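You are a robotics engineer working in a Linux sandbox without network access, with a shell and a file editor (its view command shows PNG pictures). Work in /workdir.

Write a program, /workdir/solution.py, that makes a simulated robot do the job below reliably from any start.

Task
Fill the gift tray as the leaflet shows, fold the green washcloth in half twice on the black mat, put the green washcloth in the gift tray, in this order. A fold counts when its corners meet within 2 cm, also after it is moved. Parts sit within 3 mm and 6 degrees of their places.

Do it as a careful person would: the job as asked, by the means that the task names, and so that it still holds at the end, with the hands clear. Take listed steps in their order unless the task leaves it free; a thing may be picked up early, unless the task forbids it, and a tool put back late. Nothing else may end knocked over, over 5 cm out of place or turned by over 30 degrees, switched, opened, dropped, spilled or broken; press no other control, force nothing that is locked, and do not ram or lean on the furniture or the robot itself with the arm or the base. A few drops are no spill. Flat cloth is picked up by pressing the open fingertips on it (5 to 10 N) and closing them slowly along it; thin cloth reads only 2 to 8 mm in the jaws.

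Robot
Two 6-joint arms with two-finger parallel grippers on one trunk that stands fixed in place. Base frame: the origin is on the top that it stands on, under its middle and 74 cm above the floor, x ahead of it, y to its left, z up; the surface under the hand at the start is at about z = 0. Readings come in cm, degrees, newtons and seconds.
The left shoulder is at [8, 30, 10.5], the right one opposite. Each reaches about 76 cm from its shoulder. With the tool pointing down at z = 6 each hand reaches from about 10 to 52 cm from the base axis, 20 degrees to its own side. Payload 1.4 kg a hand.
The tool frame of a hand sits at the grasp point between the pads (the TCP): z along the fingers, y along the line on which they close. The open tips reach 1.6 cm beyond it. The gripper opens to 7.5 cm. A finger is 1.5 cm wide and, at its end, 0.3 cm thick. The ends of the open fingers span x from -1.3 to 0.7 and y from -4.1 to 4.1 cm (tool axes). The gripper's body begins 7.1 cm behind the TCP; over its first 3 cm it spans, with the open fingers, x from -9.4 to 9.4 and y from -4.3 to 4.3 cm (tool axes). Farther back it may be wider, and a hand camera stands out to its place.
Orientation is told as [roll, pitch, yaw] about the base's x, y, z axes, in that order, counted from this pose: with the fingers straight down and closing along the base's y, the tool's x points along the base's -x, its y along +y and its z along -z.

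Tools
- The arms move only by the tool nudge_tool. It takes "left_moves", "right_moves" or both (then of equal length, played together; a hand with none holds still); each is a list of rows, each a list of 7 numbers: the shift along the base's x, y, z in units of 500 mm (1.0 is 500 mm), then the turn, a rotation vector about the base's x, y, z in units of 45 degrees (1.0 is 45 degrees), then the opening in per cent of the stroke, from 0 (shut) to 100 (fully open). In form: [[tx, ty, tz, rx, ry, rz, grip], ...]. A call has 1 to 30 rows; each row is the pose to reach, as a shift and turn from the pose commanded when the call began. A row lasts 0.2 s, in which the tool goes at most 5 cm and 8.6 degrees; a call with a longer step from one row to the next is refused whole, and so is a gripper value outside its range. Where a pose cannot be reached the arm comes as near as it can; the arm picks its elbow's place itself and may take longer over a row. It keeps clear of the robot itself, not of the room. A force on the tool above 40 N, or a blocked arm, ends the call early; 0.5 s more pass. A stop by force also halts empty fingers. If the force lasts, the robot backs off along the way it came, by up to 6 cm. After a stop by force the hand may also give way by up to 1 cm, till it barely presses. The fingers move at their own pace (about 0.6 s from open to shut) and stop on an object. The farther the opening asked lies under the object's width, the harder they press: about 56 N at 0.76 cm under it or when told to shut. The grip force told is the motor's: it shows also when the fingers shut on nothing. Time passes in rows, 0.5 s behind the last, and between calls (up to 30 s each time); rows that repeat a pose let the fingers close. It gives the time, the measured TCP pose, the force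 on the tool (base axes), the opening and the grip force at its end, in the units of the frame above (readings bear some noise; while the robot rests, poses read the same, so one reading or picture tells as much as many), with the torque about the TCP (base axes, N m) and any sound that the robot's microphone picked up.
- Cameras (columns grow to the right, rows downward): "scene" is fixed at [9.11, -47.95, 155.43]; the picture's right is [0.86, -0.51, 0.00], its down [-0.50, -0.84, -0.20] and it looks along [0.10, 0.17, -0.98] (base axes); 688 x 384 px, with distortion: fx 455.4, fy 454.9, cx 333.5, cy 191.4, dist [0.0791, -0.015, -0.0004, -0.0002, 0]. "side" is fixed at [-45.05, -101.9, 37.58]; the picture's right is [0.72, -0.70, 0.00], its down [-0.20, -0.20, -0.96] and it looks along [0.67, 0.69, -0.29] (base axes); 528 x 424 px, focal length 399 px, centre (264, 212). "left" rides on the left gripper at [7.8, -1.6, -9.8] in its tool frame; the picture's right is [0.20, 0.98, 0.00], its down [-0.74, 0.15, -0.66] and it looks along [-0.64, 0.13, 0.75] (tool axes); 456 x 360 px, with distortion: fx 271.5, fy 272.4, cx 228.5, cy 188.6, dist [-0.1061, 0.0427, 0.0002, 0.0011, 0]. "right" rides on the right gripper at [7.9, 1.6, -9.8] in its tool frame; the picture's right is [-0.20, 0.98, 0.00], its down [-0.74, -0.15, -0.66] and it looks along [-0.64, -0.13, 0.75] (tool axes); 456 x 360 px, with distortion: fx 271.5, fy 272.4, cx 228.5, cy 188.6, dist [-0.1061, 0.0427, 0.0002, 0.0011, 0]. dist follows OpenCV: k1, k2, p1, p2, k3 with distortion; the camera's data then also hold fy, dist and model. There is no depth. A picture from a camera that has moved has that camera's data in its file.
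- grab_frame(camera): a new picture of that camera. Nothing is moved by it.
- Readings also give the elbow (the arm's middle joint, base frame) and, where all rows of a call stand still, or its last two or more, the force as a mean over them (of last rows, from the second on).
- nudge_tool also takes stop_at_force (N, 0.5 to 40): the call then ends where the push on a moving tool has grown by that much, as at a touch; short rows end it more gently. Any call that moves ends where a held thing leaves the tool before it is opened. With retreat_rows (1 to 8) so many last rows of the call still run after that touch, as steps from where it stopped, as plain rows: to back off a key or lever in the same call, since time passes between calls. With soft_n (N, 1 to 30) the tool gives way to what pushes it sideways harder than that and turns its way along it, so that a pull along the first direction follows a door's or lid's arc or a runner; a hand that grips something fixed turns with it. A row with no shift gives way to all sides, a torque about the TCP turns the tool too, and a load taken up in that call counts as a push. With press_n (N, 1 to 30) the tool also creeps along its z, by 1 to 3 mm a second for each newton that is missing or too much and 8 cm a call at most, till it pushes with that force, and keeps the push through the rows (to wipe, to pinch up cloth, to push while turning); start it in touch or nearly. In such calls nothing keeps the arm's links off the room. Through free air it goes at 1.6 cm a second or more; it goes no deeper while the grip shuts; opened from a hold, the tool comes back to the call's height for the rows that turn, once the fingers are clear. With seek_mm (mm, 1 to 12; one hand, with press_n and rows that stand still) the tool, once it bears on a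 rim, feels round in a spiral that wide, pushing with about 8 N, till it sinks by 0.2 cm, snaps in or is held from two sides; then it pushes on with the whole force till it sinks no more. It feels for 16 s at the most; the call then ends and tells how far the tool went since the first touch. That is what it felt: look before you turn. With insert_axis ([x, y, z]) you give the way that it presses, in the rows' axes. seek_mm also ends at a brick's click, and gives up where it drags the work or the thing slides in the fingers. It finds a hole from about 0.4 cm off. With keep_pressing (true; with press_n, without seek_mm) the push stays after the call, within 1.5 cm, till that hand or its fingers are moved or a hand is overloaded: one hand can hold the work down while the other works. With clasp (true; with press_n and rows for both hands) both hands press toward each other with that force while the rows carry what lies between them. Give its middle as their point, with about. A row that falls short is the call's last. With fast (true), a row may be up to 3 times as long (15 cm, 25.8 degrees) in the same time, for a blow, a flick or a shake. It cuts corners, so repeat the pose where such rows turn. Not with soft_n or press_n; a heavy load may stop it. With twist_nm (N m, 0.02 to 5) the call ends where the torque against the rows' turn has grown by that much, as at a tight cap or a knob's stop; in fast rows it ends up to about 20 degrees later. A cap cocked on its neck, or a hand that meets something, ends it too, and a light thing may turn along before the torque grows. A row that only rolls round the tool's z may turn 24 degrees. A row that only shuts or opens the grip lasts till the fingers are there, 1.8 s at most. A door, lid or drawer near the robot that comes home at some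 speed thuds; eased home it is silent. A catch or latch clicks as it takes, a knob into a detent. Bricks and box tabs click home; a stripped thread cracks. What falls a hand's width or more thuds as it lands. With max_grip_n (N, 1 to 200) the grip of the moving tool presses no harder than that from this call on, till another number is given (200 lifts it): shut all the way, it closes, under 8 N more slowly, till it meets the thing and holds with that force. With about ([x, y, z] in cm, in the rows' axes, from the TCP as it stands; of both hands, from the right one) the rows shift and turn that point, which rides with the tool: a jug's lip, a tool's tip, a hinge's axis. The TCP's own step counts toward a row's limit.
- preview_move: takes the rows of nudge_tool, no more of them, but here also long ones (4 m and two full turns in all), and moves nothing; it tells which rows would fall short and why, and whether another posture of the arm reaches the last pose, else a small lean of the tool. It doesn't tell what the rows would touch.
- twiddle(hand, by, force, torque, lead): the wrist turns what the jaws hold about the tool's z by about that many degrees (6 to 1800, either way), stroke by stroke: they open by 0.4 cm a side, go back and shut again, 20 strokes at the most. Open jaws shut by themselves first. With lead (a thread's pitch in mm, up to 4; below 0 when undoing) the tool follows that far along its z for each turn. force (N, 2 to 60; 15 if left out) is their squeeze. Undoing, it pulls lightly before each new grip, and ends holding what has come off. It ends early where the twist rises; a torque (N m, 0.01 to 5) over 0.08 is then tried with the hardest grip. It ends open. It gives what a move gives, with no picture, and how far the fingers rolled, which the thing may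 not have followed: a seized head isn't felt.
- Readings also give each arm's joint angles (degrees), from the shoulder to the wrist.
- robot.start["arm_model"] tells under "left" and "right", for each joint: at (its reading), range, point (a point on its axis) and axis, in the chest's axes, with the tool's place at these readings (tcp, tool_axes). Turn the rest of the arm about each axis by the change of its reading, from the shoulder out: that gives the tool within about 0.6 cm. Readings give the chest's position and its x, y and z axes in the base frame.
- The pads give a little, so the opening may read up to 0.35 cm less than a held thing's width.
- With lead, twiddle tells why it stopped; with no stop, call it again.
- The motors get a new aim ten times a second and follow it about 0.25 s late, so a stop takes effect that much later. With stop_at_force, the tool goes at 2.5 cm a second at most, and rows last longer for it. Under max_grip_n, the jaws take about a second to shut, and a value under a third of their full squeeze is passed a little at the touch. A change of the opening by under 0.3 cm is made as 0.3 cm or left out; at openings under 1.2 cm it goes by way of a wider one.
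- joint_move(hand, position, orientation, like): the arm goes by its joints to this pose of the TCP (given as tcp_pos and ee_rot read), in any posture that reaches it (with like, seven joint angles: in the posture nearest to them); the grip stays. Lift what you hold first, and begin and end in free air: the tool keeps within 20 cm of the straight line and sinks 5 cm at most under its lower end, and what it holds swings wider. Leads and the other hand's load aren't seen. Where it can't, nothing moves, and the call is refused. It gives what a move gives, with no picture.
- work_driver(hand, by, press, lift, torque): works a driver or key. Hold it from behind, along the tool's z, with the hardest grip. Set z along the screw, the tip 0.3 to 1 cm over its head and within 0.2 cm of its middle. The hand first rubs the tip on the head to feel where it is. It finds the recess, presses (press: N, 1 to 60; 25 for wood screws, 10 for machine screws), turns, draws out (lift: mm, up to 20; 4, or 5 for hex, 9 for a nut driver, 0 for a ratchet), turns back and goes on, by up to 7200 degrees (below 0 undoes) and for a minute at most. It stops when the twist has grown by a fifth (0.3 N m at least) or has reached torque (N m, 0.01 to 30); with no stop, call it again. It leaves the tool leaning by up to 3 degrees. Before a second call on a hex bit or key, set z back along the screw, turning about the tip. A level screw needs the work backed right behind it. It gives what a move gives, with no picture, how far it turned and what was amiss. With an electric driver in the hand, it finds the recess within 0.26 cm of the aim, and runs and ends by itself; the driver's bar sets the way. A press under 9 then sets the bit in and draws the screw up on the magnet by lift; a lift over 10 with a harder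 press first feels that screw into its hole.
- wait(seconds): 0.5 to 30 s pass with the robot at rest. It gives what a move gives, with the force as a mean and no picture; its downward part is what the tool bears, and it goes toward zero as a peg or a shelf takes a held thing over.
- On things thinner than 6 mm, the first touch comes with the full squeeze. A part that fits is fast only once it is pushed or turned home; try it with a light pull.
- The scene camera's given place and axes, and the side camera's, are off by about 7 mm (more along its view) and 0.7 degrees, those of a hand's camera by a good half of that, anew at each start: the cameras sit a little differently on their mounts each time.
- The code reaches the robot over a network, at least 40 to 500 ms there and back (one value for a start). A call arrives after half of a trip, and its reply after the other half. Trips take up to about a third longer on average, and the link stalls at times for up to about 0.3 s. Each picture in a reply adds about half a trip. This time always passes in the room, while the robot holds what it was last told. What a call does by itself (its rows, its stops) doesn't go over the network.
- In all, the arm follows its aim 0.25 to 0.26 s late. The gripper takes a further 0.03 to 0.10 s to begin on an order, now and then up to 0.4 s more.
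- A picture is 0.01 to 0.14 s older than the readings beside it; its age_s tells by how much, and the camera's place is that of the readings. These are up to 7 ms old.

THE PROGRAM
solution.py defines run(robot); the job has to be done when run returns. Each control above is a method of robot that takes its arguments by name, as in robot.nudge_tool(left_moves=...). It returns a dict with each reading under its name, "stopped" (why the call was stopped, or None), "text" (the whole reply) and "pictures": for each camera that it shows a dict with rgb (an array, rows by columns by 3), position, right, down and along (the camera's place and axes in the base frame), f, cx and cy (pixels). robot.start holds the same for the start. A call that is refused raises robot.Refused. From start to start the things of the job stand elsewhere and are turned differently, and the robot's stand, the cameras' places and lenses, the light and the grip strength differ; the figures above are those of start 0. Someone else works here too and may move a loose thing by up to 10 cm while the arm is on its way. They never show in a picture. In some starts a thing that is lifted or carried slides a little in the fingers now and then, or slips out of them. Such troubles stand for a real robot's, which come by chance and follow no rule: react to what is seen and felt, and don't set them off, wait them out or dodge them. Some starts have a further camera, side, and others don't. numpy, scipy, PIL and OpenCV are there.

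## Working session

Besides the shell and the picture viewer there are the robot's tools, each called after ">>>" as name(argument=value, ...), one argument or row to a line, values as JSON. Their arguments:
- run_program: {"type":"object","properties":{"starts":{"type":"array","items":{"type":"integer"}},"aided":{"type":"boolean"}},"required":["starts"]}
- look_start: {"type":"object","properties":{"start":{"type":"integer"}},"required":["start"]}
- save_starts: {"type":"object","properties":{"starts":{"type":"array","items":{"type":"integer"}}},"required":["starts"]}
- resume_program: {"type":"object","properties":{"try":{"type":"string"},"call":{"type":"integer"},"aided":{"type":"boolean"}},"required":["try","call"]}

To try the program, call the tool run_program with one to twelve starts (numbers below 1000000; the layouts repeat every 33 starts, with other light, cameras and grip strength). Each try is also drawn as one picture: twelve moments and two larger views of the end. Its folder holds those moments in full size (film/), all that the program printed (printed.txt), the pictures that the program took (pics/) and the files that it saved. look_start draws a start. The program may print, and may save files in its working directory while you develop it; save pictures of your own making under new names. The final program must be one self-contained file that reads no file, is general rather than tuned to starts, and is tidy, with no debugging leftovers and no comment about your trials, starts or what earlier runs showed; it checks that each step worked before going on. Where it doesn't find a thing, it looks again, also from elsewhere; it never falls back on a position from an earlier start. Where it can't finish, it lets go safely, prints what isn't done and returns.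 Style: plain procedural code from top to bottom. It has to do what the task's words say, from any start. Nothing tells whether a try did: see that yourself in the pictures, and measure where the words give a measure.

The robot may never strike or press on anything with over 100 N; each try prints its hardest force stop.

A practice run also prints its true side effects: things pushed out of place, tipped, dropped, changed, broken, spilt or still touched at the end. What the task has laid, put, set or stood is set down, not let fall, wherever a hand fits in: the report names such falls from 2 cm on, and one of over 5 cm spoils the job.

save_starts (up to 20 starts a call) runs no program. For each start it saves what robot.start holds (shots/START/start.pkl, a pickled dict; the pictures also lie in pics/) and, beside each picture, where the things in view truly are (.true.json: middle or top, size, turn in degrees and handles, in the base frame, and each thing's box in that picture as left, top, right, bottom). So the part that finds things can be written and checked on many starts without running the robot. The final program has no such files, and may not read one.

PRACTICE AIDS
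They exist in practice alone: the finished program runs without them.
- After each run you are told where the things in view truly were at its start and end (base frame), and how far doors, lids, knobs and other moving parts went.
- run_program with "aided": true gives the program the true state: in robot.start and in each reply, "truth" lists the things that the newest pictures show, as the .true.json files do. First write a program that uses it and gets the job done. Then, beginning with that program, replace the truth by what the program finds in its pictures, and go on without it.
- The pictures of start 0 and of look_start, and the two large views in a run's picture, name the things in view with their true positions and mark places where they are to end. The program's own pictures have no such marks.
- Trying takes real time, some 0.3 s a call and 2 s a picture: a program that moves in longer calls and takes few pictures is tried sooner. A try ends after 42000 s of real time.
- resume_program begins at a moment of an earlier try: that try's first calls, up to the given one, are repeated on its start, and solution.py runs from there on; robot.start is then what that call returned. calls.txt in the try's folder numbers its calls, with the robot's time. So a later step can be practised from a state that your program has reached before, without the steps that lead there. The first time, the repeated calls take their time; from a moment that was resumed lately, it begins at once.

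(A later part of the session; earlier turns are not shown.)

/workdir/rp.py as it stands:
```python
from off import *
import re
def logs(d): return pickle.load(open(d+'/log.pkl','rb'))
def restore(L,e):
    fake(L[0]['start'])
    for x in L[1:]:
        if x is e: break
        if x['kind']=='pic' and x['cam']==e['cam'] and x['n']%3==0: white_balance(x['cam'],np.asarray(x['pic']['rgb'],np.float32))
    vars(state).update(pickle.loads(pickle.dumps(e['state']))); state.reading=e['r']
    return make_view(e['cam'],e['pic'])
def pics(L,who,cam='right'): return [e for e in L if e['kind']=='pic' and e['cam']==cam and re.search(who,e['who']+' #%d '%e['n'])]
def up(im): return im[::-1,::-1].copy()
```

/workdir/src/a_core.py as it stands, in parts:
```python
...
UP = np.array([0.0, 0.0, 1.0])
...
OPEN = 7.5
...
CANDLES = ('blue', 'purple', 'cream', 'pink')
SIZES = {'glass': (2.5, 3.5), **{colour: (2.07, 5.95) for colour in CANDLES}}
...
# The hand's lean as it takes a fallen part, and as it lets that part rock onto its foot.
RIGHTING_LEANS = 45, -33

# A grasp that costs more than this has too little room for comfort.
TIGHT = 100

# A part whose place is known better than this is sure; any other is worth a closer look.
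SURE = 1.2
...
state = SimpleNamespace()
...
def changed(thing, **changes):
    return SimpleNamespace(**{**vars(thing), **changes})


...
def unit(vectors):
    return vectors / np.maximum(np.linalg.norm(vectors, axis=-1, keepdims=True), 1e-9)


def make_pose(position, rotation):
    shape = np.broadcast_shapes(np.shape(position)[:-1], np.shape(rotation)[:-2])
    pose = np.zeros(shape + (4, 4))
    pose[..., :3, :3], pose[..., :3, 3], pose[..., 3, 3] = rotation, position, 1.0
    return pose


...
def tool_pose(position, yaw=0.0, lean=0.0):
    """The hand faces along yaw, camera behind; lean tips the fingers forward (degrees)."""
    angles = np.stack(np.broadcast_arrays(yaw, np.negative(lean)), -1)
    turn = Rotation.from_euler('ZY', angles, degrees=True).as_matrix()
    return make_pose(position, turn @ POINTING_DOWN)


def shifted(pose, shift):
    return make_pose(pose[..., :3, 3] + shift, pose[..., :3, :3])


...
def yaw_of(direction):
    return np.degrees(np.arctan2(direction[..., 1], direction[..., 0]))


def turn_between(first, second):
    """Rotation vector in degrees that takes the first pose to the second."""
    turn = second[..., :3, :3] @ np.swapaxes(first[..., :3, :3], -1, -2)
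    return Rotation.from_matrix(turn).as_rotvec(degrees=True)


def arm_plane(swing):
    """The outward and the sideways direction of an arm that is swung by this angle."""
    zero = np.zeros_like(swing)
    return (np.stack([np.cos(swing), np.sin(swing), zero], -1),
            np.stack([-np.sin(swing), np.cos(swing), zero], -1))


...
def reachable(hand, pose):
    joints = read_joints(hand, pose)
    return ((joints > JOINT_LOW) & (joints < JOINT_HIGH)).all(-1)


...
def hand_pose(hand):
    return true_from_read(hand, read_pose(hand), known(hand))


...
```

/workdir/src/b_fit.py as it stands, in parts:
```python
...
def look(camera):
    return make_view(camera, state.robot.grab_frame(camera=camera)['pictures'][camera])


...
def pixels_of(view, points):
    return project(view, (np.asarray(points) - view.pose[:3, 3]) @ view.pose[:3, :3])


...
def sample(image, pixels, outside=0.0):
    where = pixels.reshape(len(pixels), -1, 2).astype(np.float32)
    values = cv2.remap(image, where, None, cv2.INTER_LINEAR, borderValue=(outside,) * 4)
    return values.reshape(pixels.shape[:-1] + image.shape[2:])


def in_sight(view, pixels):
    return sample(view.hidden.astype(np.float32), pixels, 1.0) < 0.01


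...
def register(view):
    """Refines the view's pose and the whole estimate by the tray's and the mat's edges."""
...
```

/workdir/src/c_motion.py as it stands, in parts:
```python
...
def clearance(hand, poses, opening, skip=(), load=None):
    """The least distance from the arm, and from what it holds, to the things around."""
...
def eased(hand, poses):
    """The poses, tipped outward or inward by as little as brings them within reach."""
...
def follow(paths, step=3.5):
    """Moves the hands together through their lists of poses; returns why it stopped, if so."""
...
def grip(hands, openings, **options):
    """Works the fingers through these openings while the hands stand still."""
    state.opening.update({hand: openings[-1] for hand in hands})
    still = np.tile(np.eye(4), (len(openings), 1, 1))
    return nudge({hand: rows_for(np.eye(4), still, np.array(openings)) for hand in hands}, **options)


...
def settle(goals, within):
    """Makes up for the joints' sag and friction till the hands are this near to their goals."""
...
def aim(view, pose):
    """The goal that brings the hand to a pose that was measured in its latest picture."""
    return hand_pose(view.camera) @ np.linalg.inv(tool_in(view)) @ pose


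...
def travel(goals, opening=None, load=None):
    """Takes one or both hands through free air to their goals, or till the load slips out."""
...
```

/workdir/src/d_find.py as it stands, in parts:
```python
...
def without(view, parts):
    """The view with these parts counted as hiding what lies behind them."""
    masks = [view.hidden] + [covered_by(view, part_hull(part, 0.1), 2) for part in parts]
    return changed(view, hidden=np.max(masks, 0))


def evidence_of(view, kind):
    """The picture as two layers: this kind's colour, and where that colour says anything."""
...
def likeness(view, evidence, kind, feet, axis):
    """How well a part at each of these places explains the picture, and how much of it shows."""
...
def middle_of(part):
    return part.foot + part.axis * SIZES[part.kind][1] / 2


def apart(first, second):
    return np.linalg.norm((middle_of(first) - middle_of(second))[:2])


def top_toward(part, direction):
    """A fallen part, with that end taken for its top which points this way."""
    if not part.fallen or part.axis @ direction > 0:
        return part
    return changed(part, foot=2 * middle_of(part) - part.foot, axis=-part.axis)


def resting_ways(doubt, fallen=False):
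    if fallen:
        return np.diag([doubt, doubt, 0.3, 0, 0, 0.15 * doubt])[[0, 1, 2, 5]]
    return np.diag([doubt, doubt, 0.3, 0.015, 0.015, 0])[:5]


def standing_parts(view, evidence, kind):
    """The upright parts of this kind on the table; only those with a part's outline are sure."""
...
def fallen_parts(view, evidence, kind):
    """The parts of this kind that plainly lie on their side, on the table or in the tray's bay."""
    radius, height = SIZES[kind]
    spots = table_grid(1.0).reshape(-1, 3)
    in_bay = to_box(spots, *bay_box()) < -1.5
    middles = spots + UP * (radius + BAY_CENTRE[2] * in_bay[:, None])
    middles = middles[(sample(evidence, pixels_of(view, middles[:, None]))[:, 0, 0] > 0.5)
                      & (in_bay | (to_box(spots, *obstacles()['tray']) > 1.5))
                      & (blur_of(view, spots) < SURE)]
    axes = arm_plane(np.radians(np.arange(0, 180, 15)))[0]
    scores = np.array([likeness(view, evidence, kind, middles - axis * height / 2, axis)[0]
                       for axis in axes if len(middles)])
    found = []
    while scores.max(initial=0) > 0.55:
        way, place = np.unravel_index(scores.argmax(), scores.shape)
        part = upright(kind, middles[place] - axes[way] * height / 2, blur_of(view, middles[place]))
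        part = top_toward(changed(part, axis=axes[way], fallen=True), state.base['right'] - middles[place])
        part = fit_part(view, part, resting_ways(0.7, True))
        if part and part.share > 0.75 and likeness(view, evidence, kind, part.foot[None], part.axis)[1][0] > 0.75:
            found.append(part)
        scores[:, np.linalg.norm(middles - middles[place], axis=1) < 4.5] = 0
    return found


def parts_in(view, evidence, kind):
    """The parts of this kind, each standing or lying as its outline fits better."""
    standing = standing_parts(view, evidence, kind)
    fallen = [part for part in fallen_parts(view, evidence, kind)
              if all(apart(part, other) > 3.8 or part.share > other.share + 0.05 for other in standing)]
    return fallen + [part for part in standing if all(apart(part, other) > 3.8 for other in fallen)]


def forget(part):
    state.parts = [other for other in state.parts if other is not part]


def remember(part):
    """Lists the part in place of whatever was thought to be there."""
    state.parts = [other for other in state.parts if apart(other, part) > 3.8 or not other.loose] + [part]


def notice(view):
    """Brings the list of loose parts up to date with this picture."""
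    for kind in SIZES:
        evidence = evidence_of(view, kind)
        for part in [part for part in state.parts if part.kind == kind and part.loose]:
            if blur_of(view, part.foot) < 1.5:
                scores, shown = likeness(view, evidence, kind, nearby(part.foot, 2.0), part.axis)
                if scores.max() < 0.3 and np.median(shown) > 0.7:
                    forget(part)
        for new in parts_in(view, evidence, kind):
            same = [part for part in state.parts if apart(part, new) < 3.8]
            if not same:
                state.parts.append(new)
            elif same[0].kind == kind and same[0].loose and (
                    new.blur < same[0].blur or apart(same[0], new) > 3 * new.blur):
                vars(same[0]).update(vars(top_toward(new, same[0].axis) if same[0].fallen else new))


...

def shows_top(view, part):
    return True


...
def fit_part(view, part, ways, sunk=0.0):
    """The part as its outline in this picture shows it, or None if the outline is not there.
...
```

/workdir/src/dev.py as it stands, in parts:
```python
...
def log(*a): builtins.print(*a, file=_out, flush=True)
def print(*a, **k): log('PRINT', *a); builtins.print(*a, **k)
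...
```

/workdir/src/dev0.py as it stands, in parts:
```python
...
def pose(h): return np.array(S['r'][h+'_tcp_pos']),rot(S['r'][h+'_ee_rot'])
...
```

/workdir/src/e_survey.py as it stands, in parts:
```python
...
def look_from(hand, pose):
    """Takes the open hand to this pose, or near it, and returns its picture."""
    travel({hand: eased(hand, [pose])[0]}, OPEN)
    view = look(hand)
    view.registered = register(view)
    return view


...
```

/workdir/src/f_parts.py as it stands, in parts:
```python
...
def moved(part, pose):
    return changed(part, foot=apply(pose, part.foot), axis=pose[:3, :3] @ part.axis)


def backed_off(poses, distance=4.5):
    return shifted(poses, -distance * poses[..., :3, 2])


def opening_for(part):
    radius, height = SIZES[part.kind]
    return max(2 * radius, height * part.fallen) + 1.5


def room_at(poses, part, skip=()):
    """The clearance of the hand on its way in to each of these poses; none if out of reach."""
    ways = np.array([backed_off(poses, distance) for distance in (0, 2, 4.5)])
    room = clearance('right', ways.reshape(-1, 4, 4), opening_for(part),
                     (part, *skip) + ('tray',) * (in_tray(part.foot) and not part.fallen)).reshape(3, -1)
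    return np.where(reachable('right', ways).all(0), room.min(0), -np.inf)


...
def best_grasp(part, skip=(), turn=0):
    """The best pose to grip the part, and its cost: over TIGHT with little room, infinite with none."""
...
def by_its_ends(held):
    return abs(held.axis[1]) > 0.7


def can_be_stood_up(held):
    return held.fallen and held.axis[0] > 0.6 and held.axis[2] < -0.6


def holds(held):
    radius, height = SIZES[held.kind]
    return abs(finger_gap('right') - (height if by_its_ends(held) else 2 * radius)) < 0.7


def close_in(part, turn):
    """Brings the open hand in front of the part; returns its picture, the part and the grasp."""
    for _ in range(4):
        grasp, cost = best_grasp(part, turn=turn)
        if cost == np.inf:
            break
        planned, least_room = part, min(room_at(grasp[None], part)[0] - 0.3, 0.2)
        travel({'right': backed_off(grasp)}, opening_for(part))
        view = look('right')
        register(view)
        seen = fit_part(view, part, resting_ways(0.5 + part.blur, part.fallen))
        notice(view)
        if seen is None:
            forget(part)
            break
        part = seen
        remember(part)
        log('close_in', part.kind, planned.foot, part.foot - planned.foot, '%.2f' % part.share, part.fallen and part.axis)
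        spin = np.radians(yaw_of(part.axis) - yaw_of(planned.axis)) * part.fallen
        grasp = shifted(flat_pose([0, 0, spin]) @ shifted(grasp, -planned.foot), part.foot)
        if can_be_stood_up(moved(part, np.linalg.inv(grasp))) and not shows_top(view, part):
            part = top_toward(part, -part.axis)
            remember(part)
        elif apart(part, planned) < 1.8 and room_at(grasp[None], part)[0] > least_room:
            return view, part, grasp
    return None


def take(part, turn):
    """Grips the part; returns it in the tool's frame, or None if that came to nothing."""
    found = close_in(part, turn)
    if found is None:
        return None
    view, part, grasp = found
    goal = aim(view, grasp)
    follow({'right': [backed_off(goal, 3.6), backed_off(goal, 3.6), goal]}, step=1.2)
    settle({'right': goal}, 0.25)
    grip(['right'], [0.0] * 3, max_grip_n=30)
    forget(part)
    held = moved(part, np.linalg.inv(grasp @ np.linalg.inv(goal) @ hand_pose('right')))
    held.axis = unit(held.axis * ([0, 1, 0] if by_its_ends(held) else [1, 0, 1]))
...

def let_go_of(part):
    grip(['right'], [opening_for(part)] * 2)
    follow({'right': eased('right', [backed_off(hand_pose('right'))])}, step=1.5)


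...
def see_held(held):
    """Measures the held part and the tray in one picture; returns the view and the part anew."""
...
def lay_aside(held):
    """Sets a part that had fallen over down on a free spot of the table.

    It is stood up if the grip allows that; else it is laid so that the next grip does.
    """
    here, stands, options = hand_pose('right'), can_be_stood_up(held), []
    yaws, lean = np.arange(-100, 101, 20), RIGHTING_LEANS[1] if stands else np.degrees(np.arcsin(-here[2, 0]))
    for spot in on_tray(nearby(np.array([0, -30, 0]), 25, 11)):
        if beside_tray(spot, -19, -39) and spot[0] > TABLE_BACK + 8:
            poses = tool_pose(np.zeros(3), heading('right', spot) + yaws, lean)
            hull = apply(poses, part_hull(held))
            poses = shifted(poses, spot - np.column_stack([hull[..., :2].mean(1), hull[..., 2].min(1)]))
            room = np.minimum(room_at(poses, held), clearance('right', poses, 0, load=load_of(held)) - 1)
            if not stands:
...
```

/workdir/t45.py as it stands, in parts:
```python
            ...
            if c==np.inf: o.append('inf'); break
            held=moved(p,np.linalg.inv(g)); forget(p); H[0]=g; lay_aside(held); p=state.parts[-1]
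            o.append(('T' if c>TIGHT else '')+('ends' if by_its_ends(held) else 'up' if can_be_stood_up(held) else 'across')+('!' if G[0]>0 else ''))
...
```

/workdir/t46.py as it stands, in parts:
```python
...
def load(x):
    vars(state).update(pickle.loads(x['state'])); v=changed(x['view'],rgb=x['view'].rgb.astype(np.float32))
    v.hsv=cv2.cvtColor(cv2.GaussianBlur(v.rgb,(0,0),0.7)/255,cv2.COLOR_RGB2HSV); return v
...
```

View /workdir/v/a.png

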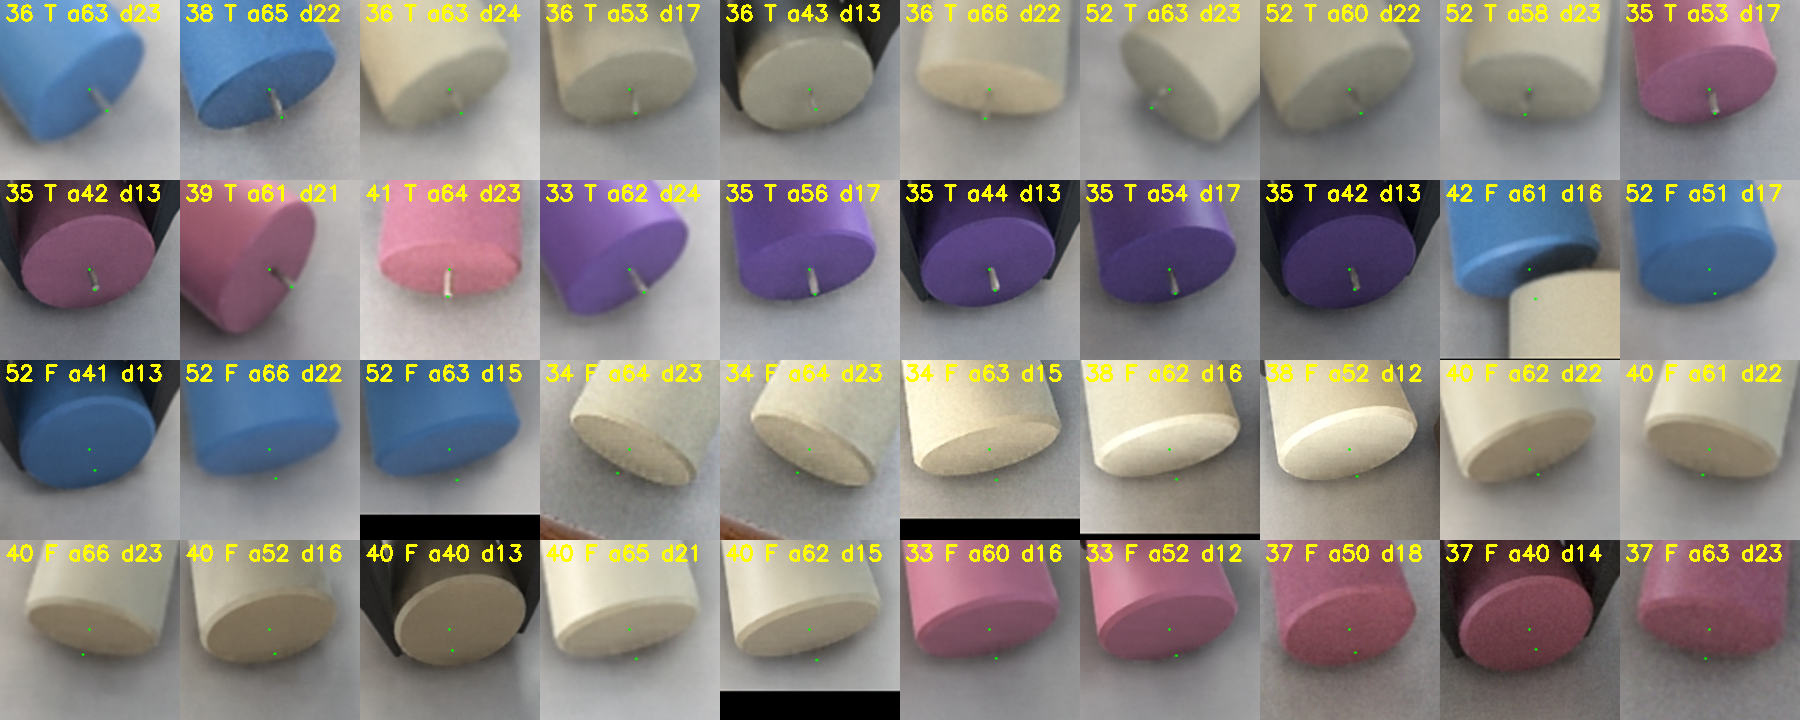

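```bash
cd /workdir && cat > t51.py <<'E'
from t46 import *
D=pickle.load(open('fallen016.pkl','rb')); R=pickle.load(open('fits016.pkl','rb'))
def cue(v,f,share,deg):
    p=top_toward(f,v.pose[:3,3]-middle_of(f)); r,h=SIZES[p.kind]; side=unit(np.cross(p.axis,v.pose[:3,3]-p.foot))
    off=np.linspace(-share,share,41)*r; pts=p.foot+off[:,None,None]*side+(h+np.linspace(.05,.4,8))[:,None]*p.axis
    px=pixels_of(v,pts)
    if not in_sight(v,px).all(): return np.nan
    prof=sample(cv2.GaussianBlur(v.rgb,(0,0),.7),px).mean(1)
    res=prof-np.vander(off,deg+1)@np.polyfit(off,prof,deg)
    return 100*np.ptp(res,axis=0).max()/prof.mean()
rows={}
for x,r in zip(D,R):
    a=min(r['ang'],180-r['ang'])
    if r['f'] and 30<a<64 and r['d']<25:
        v=load(x); k='glass' if x['kind']=='glass' else 'cream' if x['kind']=='cream' else 'colour'
        rows.setdefault((k,bool(r['ang']<90)),[]).append([cue(v,r['f'],*o) for o in ((.45,1),(.45,2),(.6,2),(.8,1),(.8,2))])
np.set_printoptions(precision=1,linewidth=250)
for j in range(5):
    print('variant',j)
    for k in sorted(rows): print('  ',k,np.sort(np.array(rows[k])[:,j]))
E
python3 t51.py
```

```text
variant 0
   ('colour', False) [ 1.7  2.1  2.9  3.   3.2  3.5  4.   4.3  4.6  4.7  4.8  5.8  5.9 37.2]
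   ('colour', True) [23.9 26.2 27.  31.9 32.4 38.9 57.2 59.2 75.8]
   ('cream', False) [2.1 2.4 2.5 2.6 2.6 3.3 3.7 3.8 3.9 4.2]
   ('cream', True) [ 5.8  9.8 13.2 13.3 18.  18.4]
   ('glass', False) [ 2.1  3.2  3.6  3.6  4.   4.1  4.2  4.5  4.9  5.9  6.1  6.2  6.6  7.3  8.  12.8 14.1 17.8 26.1 26.2 34.5 35. ]
   ('glass', True) [  8.9  29.7  50.3  63.2  66.2  77.1  94.2  99.8 105.5 110.7 117.  121.2 123.5 126.1 126.5 127.3 130.  130.  141.  143.7 145.4 153.7 192.5]
variant 1
   ('colour', False) [ 1.6  1.9  2.5  2.5  3.   3.   3.3  3.8  4.4  4.6  4.6  5.2  5.5 20.6]
   ('colour', True) [23.4 25.1 26.1 26.5 31.4 31.8 55.9 56.9 74.7]
   ('cream', False) [1.9 2.  2.1 2.3 2.4 2.5 2.8 3.  3.3 3.8]
   ('cream', True) [ 4.4  6.8  8.9  9.8 13.3 13.5]
   ('glass', False) [ 1.7  2.1  2.7  2.8  2.9  3.1  3.1  3.3  3.6  3.9  4.1  5.8  5.9  6.   6.7 12.1 12.6 15.8 24.5 24.7 32.9 33.5]
   ('glass', True) [  8.6  19.   43.5  63.2  66.3  76.   88.3  94.9 106.3 106.3 107.1 112.7 117.  118.3 118.7 119.  120.9 123.7 136.2 139.7 145.6 152.5 179.5]
variant 2
   ('colour', False) [ 2.1  2.1  2.8  3.1  3.4  3.5  3.9  4.1  4.6  5.2  5.5  5.9 27.3  nan]
   ('colour', True) [22.6 25.9 26.2 29.5 32.6 56.9  nan  nan  nan]
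   ('cream', False) [2.  2.  2.2 2.3 2.6 2.6 3.7 4.2 4.3 4.3]
   ('cream', True) [ 4.3  9.1  9.8 13.6 14.2  nan]
   ('glass', False) [ 2.1  3.6  3.6  3.6  3.7  4.1  4.3  4.6  4.6  4.7  4.9  5.4  6.1  7.   7.4 12.3 12.7 16.  24.9 25.  37.9 38.1]
   ('glass', True) [ 23.6  46.4  80.   88.4  97.4 102.7 112.8 118.1 120.2 121.9 128.5 130.4 131.8 131.9 147.1 154.1 154.5 163.6 170.2 189.6   nan   nan   nan]
variant 3
   ('colour', False) [ 4.2  5.2  5.6  5.8  9.2 10.6 10.8 12.  16.6 26.7 33.4 36.9  nan  nan]
   ('colour', True) [22.5 25.3 26.9 30.8 37.2 53.8  nan  nan  nan]
   ('cream', False) [ 3.   7.2  8.1  8.1  8.3  8.9 10.6 11.8 14.8  nan]
   ('cream', True) [12.5 13.3 14.  17.9 19.4  nan]
   ('glass', False) [ 8.7 10.2 11.3 11.5 12.3 12.9 13.  14.2 14.9 15.  20.3 20.3 20.6 20.9 21.1 21.2 21.8 25.2 25.4 33.3 35.   nan]
   ('glass', True) [ 75.8  84.1  85.5  87.8  96.1 106.7 115.7 116.9 121.7 129.7 134.7 140.  148.2 148.6 151.4 153.8 160.4 167.3 168.1 197.3   nan   nan   nan]
variant 4
   ('colour', False) [ 2.9  3.4  4.2  4.9  5.2  7.6  8.4  8.9 12.1 17.  18.6 34.8  nan  nan]
   ('colour', True) [22.6 25.3 26.9 29.3 33.3 53.5  nan  nan  nan]
   ('cream', False) [ 2.9  4.2  4.4  5.   5.7  7.1  8.6 11.1 13.5  nan]
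   ('cream', True) [ 4.5  9.7 10.2 14.7 15.2  nan]
   ('glass', False) [ 3.1  4.2  4.5  5.   5.2  7.1  7.3  7.5  7.6  8.9 10.1 13.6 14.  14.1 14.4 16.6 20.8 25.8 25.9 36.2 36.7  nan]
   ('glass', True) [ 49.6  61.1  79.7  92.1  95.5 105.9 117.3 118.6 125.7 126.3 135.8 145.3 148.8 150.8 153.2 153.8 153.8 165.2 167.3 197.3   nan   nan   nan]
```

```bash
cd /workdir && python3 - <<'E'
def sub(p,a,b,n=1):
    s=open(p).read(); assert s.count(a)>=1,(p,a); assert n==0 or s.count(a)==n,(p,a,s.count(a)); open(p,'w').write(s.replace(a,b))
P='src/d_find.py'
sub(P,"if part and part.share > 0.75 and likeness(","if part and likeness(")
sub(P,'''def shows_top(view, part):
    return True
''','''def with_true_top(view, part):
    """A fallen part with its ends told apart, if the picture allows that.

    A foot is plain, while a top shows a wick or a glinting inner wall.
    """
    to_eye = unit(view.pose[:3, 3] - middle_of(part))
    part, (reach, plainness) = top_toward(part, to_eye), PLAIN_FOOT[part.kind]
    offsets, levels = np.linspace(-reach, reach, 41), SIZES[part.kind][1] + np.linspace(0.05, 0.4, 8)
    strip = part.foot + offsets[:, None, None] * unit(np.cross(part.axis, to_eye)) + levels[:, None] * part.axis
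    pixels, others = pixels_of(view, strip), [other for other in state.parts if other.foot is not part.foot
                                              and apart(other, part) > 1 and (other.foot - strip[20, 0]) @ to_eye > -2]
    if part.axis @ to_eye < 0.45 or not in_sight(without(view, others), pixels).all():
        return None
    colours = sample(cv2.GaussianBlur(view.rgb, (0, 0), 0.7), pixels).mean(1)
    uneven = np.ptp(colours - np.vander(offsets, 2) @ np.polyfit(offsets, colours, 1), axis=0).max()
    log('uneven', part.kind, '%.3f of %.2f' % (uneven / colours.mean(), plainness), 'facing %.2f' % (part.axis @ to_eye))
    return part if uneven > plainness * colours.mean() else top_toward(part, -part.axis)
''')
sub(P,'''    pixels, others = pixels_of(view, strip), [other for other in state.parts if other.foot is not part.foot
                                              and apart(other, part) > 1 and (other.foot - strip[20, 0]) @ to_eye > -2]
    if part.axis @ to_eye < 0.45 or not in_sight(without(view, others), pixels).all():
''','''    pixels = pixels_of(view, strip)
    in_front = [other for other in state.parts if (middle_of(other) - middle_of(part)) @ to_eye > 1.5]
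    if part.axis @ to_eye < 0.45 or not in_sight(without(view, in_front), pixels).all():
''')
sub(P,'''(
                    new.blur < same[0].blur or apart(same[0], new) > 3 * new.blur):''','''(
                    new.blur < same[0].blur or apart(same[0], new) > 3 * new.blur
                    or new.blur < SURE and new.fallen != same[0].fallen):''')
sub('src/a_core.py','''RIGHTING_LEANS = 45, -33
''','''RIGHTING_LEANS = 45, -33

# How far from its middle an end of a fallen part is judged, and how uneven a foot looks at most.
PLAIN_FOOT = {'glass': (2.0, 0.52), **{colour: (0.9, 0.12) for colour in CANDLES}, 'cream': (0.9, 0.055)}
''')
P='src/f_parts.py'
s=open(P).read()
a=s.index('def close_in'); b=s.index('def let_go_of')
s=s[:a]+'''def close_in(part, turn):
    """Brings the open hand in front of a standing part; returns the part, the grasp and its goal."""
    for _ in range(4):
        grasp, cost = best_grasp(part, turn=turn)
        if cost == np.inf:
            break
        planned, least_room = part.foot, min(room_at(grasp[None], part)[0] - 0.3, 0.2)
        travel({'right': backed_off(grasp)}, opening_for(part))
        view = look('right')
        register(view)
        seen = fit_part(view, part, resting_ways(0.5 + part.blur))
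        notice(view)
        if part.fallen:
            break
        if seen is None:
            forget(part)
            break
        part = seen
        remember(part)
        grasp = shifted(grasp, part.foot - planned)
        log('close_in', part.kind, planned, part.foot - planned, '%.2f' % part.share)
        if np.linalg.norm(part.foot - planned) < 1.8 and room_at(grasp[None], part)[0] > least_room:
            return part, grasp, aim(view, grasp)
    return None


def close_in_on_fallen(part, turn):
    """As close_in, for a fallen part, which is measured with a slanting look at one of its ends."""
    turns, leans = (grid.ravel() for grid in np.meshgrid(np.arange(-180, 180, 15), [8, 14, 20]))
    yaws = yaw_of(part.axis) + turns
    poses = tool_pose(middle_of(part) + 13 * UP - 12.5 * arm_plane(np.radians(yaws))[0], yaws, leans)
    poses = eased('right', poses @ make_pose(-state.mount['right'][:3, 3], np.eye(3)))
    costs = (abs(np.sin(np.radians(turns - turn / 3))) + abs(leans - 14) / 30 + 10 * ~reachable('right', poses)
             + np.linalg.norm(turn_between(poses, tool_pose(UP, yaws, leans)), axis=1) / 10
             + 2 * np.maximum(1.5 - clearance('right', poses, OPEN), 0))
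    view = look_from('right', poses[costs.argmin()])
    notice(view)
    if not part.fallen:
        return None
    seen = fit_part(view, part, resting_ways(0.5 + part.blur, True))
    log('inspected', seen and (middle_of(seen) - middle_of(part), seen.axis, seen.share))
    if seen is None:
        forget(part)
        return None
    told = with_true_top(view, seen)
    part = changed(told or seen, top_known=told is not None)
    remember(part)
    grasp, cost = best_grasp(part)
    if cost == np.inf:
        return None
    travel({'right': backed_off(grasp)}, opening_for(part))
    return part, grasp, grasp


def take(part, turn):
    """Grips the part; returns it in the tool's frame, or None if that came to nothing."""
    found = close_in_on_fallen(part, turn) if part.fallen else close_in(part, turn)
    if found is None:
        return None
    part, grasp, goal = found
    follow({'right': [backed_off(goal, 3.6), backed_off(goal, 3.6), goal]}, step=1.2)
    settle({'right': goal}, 0.25)
    grip(['right'], [0.0] * 3, max_grip_n=30)
    forget(part)
    held = moved(part, np.linalg.inv(grasp @ np.linalg.inv(goal) @ hand_pose('right')))
    held.axis = unit(held.axis * ([0, 1, 0] if by_its_ends(held) else [1, 0, 1]))
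    held.foot[1] -= middle_of(held)[1]
    if not holds(held):
        let_go_of(part)
        return None
    return held if held.fallen else see_held(held)[1]


'''+s[b:]
open(P,'w').write(s)
sub(P,'''def can_be_stood_up(held):
    return held.fallen and held.axis[0] > 0.6 and held.axis[2] < -0.6


''','')
sub(P,"here, stands, options = hand_pose('right'), can_be_stood_up(held), []","here, options = hand_pose('right'), []\n    stands = held.top_known and held.axis[0] > 0.6 and held.axis[2] < -0.6")
E
sed -i 's/can_be_stood_up(held)/not p.fallen/; s/held=moved(p,np.linalg.inv(g)); forget/held=moved(p,np.linalg.inv(g)); held.top_known=True; forget/' t45.py
cat > t53.py <<'E'
# false "fallen" findings in logged pictures of ordinary runs
from rp import *
import sys,glob
n=0
for d in sorted(sum((glob.glob(a) for a in sys.argv[1:]),[])):
    L=logs(d)
    for e in pics(L,'^(look_from<search|close_in)'):
        v=restore(L,e); register(v); n+=1
        for p in state.parts: p.fallen=getattr(p,'fallen',False)
        for kind in SIZES:
            ev=evidence_of(v,kind)
            if not fallen_parts(v,ev,kind): continue
            for f in parts_in(v,ev,kind):
                if not f.fallen: continue
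                m=middle_of(f); T=[t for t in e['truth'] if 'centre' in t and np.linalg.norm(np.array(t['centre'][:2])-m[:2])<5.5 and 'tray' not in t['name']]
                T.sort(key=lambda t:np.linalg.norm(np.array(t['centre'][:2])-m[:2]))
                if T and T[0].get('tilt',0)>60 and kind in T[0]['name']: continue
                lk,shown=likeness(v,ev,kind,f.foot[None],f.axis)
                print(d[5:],e['n'],e['who'][:9],kind,T[0]['name'][:9] if T else '-',m,'share %.2f like %.2f shown %.2f blur %.2f'%(f.share,lk[0],shown[0],f.blur),[(round(float(s.share),2),round(float(s.blur),1)) for s in standing_parts(v,ev,kind) if apart(s,f)<3.8],flush=True)
print(n)
E
(python3 t53.py 'runs/015_*' > o1.txt 2>&1 &); timeout 570 python3 t53.py 'runs/014_*' > o2.txt 2>&1; sleep 5; cat o1.txt o2.txt
```

```text
015_start26 16 look_from glass jar lid [ 12.86 -83.99   2.39] share 0.65 like 0.52 shown 0.84 blur 1.27 [(0.0, 1.7)]
015_start26 84 look_from glass jar lid [ 12.6  -84.07   2.39] share 0.67 like 0.53 shown 0.85 blur 1.27 [(0.0, 1.7)]
015_start26 94 look_from purple purple vo [ 31.14 -62.24   2.06] share 0.85 like 0.88 shown 0.91 blur 0.91 [(0.0, 1.3)]
015_start28 14 look_from pink pink voti [ 32.12 -73.91   1.88] share 0.75 like 0.85 shown 0.83 blur 1.06 [(0.0, 1.4)]
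015_start28 110 close_in< glass jar lid [  9.09 -86.51   2.37] share 0.68 like 0.55 shown 0.97 blur 1.02 []
015_start30 38 look_from cream cream vot [ 47.35 -51.75   1.95] share 0.76 like 0.50 shown 0.76 blur 1.02 [(0.0, 2.4)]
015_start30 42 close_in< glass votive gl [ 38.92 -67.     2.15] share 0.67 like 0.91 shown 1.00 blur 1.24 [(0.0, 1.4)]
014_start10 78 close_in< purple purple vo [ 65.51 -57.22   2.  ] share 0.65 like 0.87 shown 0.76 blur 1.18 [(0.0, 1.5)]
014_start14 22 look_from glass votive gl [ 26.93 -70.78   2.43] share 0.68 like 0.89 shown 0.81 blur 1.13 [(0.0, 1.2)]
014_start16 24 look_from cream cream vot [ 31.65 -67.77   2.29] share 0.69 like 0.79 shown 0.84 blur 1.14 [(0.0, 1.5)]
255
```

```bash
cd /workdir && ls && ls src && wc -l src/*.py && cat build.sh
```

```text
__pycache__
all.txt
build.sh
c35.pkl
c38.pkl
cal.pkl
cal2.pkl
cs.py
cv.py
fallen016.pkl
fits016.pkl
geo.py
layouts.pkl
mont.py
mv.py
o1.txt
o2.txt
off.py
pics
rp.py
runs
shots
sm.py
sm2.py
solution.py
src
src_bak_ctx6
src_bak_ctx7
start0
t1.py
t10.py
t11.py
t12.py
t13.py
t14.py
t15.py
t16.py
t17.py
t18.py
t19.py
t2.py
t20.py
t21.py
t22.py
t23.py
t24.py
t25.py
t26.py
t27.py
t28.py
t29.py
t3.py
t30.py
t31.py
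t32.py
t33.py
t34.py
t35.py
t36.py
t37.py
t38.py
t39.py
t4.py
t40.py
t41.py
t42.py
t43.py
t44.py
t45.py
t46.py
t47.py
t48.py
t49.py
t5.py
t50.py
t51.py
t52.py
t53.py
t6.py
t7.py
t8.py
t9.py
up.py
v
a_core.py
b_fit.py
c_motion.py
d_find.py
dev.py
dev0.py
e_survey.py
exp.py
f_parts.py
g_cloth.py
old
w_run.py
x1.py
x10.py
x2.py
x3.py
x4.py
x5.py
x6.py
x7.py
x8.py
x9.py
xlib.py
   244 src/a_core.py
   324 src/b_fit.py
   212 src/c_motion.py
   304 src/d_find.py
    46 src/dev.py
    62 src/dev0.py
   138 src/e_survey.py
    36 src/exp.py
   331 src/f_parts.py
   380 src/g_cloth.py
    33 src/w_run.py
    30 src/x1.py
    60 src/x10.py
    49 src/x2.py
    73 src/x3.py
    71 src/x4.py
    80 src/x5.py
    12 src/x6.py
    25 src/x7.py
    24 src/x8.py
     0 src/x9.py
    23 src/xlib.py
  2557 total
#!/bin/bash
# build.sh            -> final program;  build.sh dev [exp.py] -> with logging wrapper
cd /workdir
if [ -z "$1" ]; then cat src/[a-w]_*.py | grep -v '^ *log(' | grep -v 'view.fit = fit' > solution.py
else (cat src/[a-w]_*.py; echo; echo "MAIN = globals().get('run')"; cat src/dev.py; [ -n "$2" ] && cat src/xlib.py src/$2) > solution.py; fi
python3 -m py_compile solution.py && echo built $(wc -l < solution.py) lines
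```

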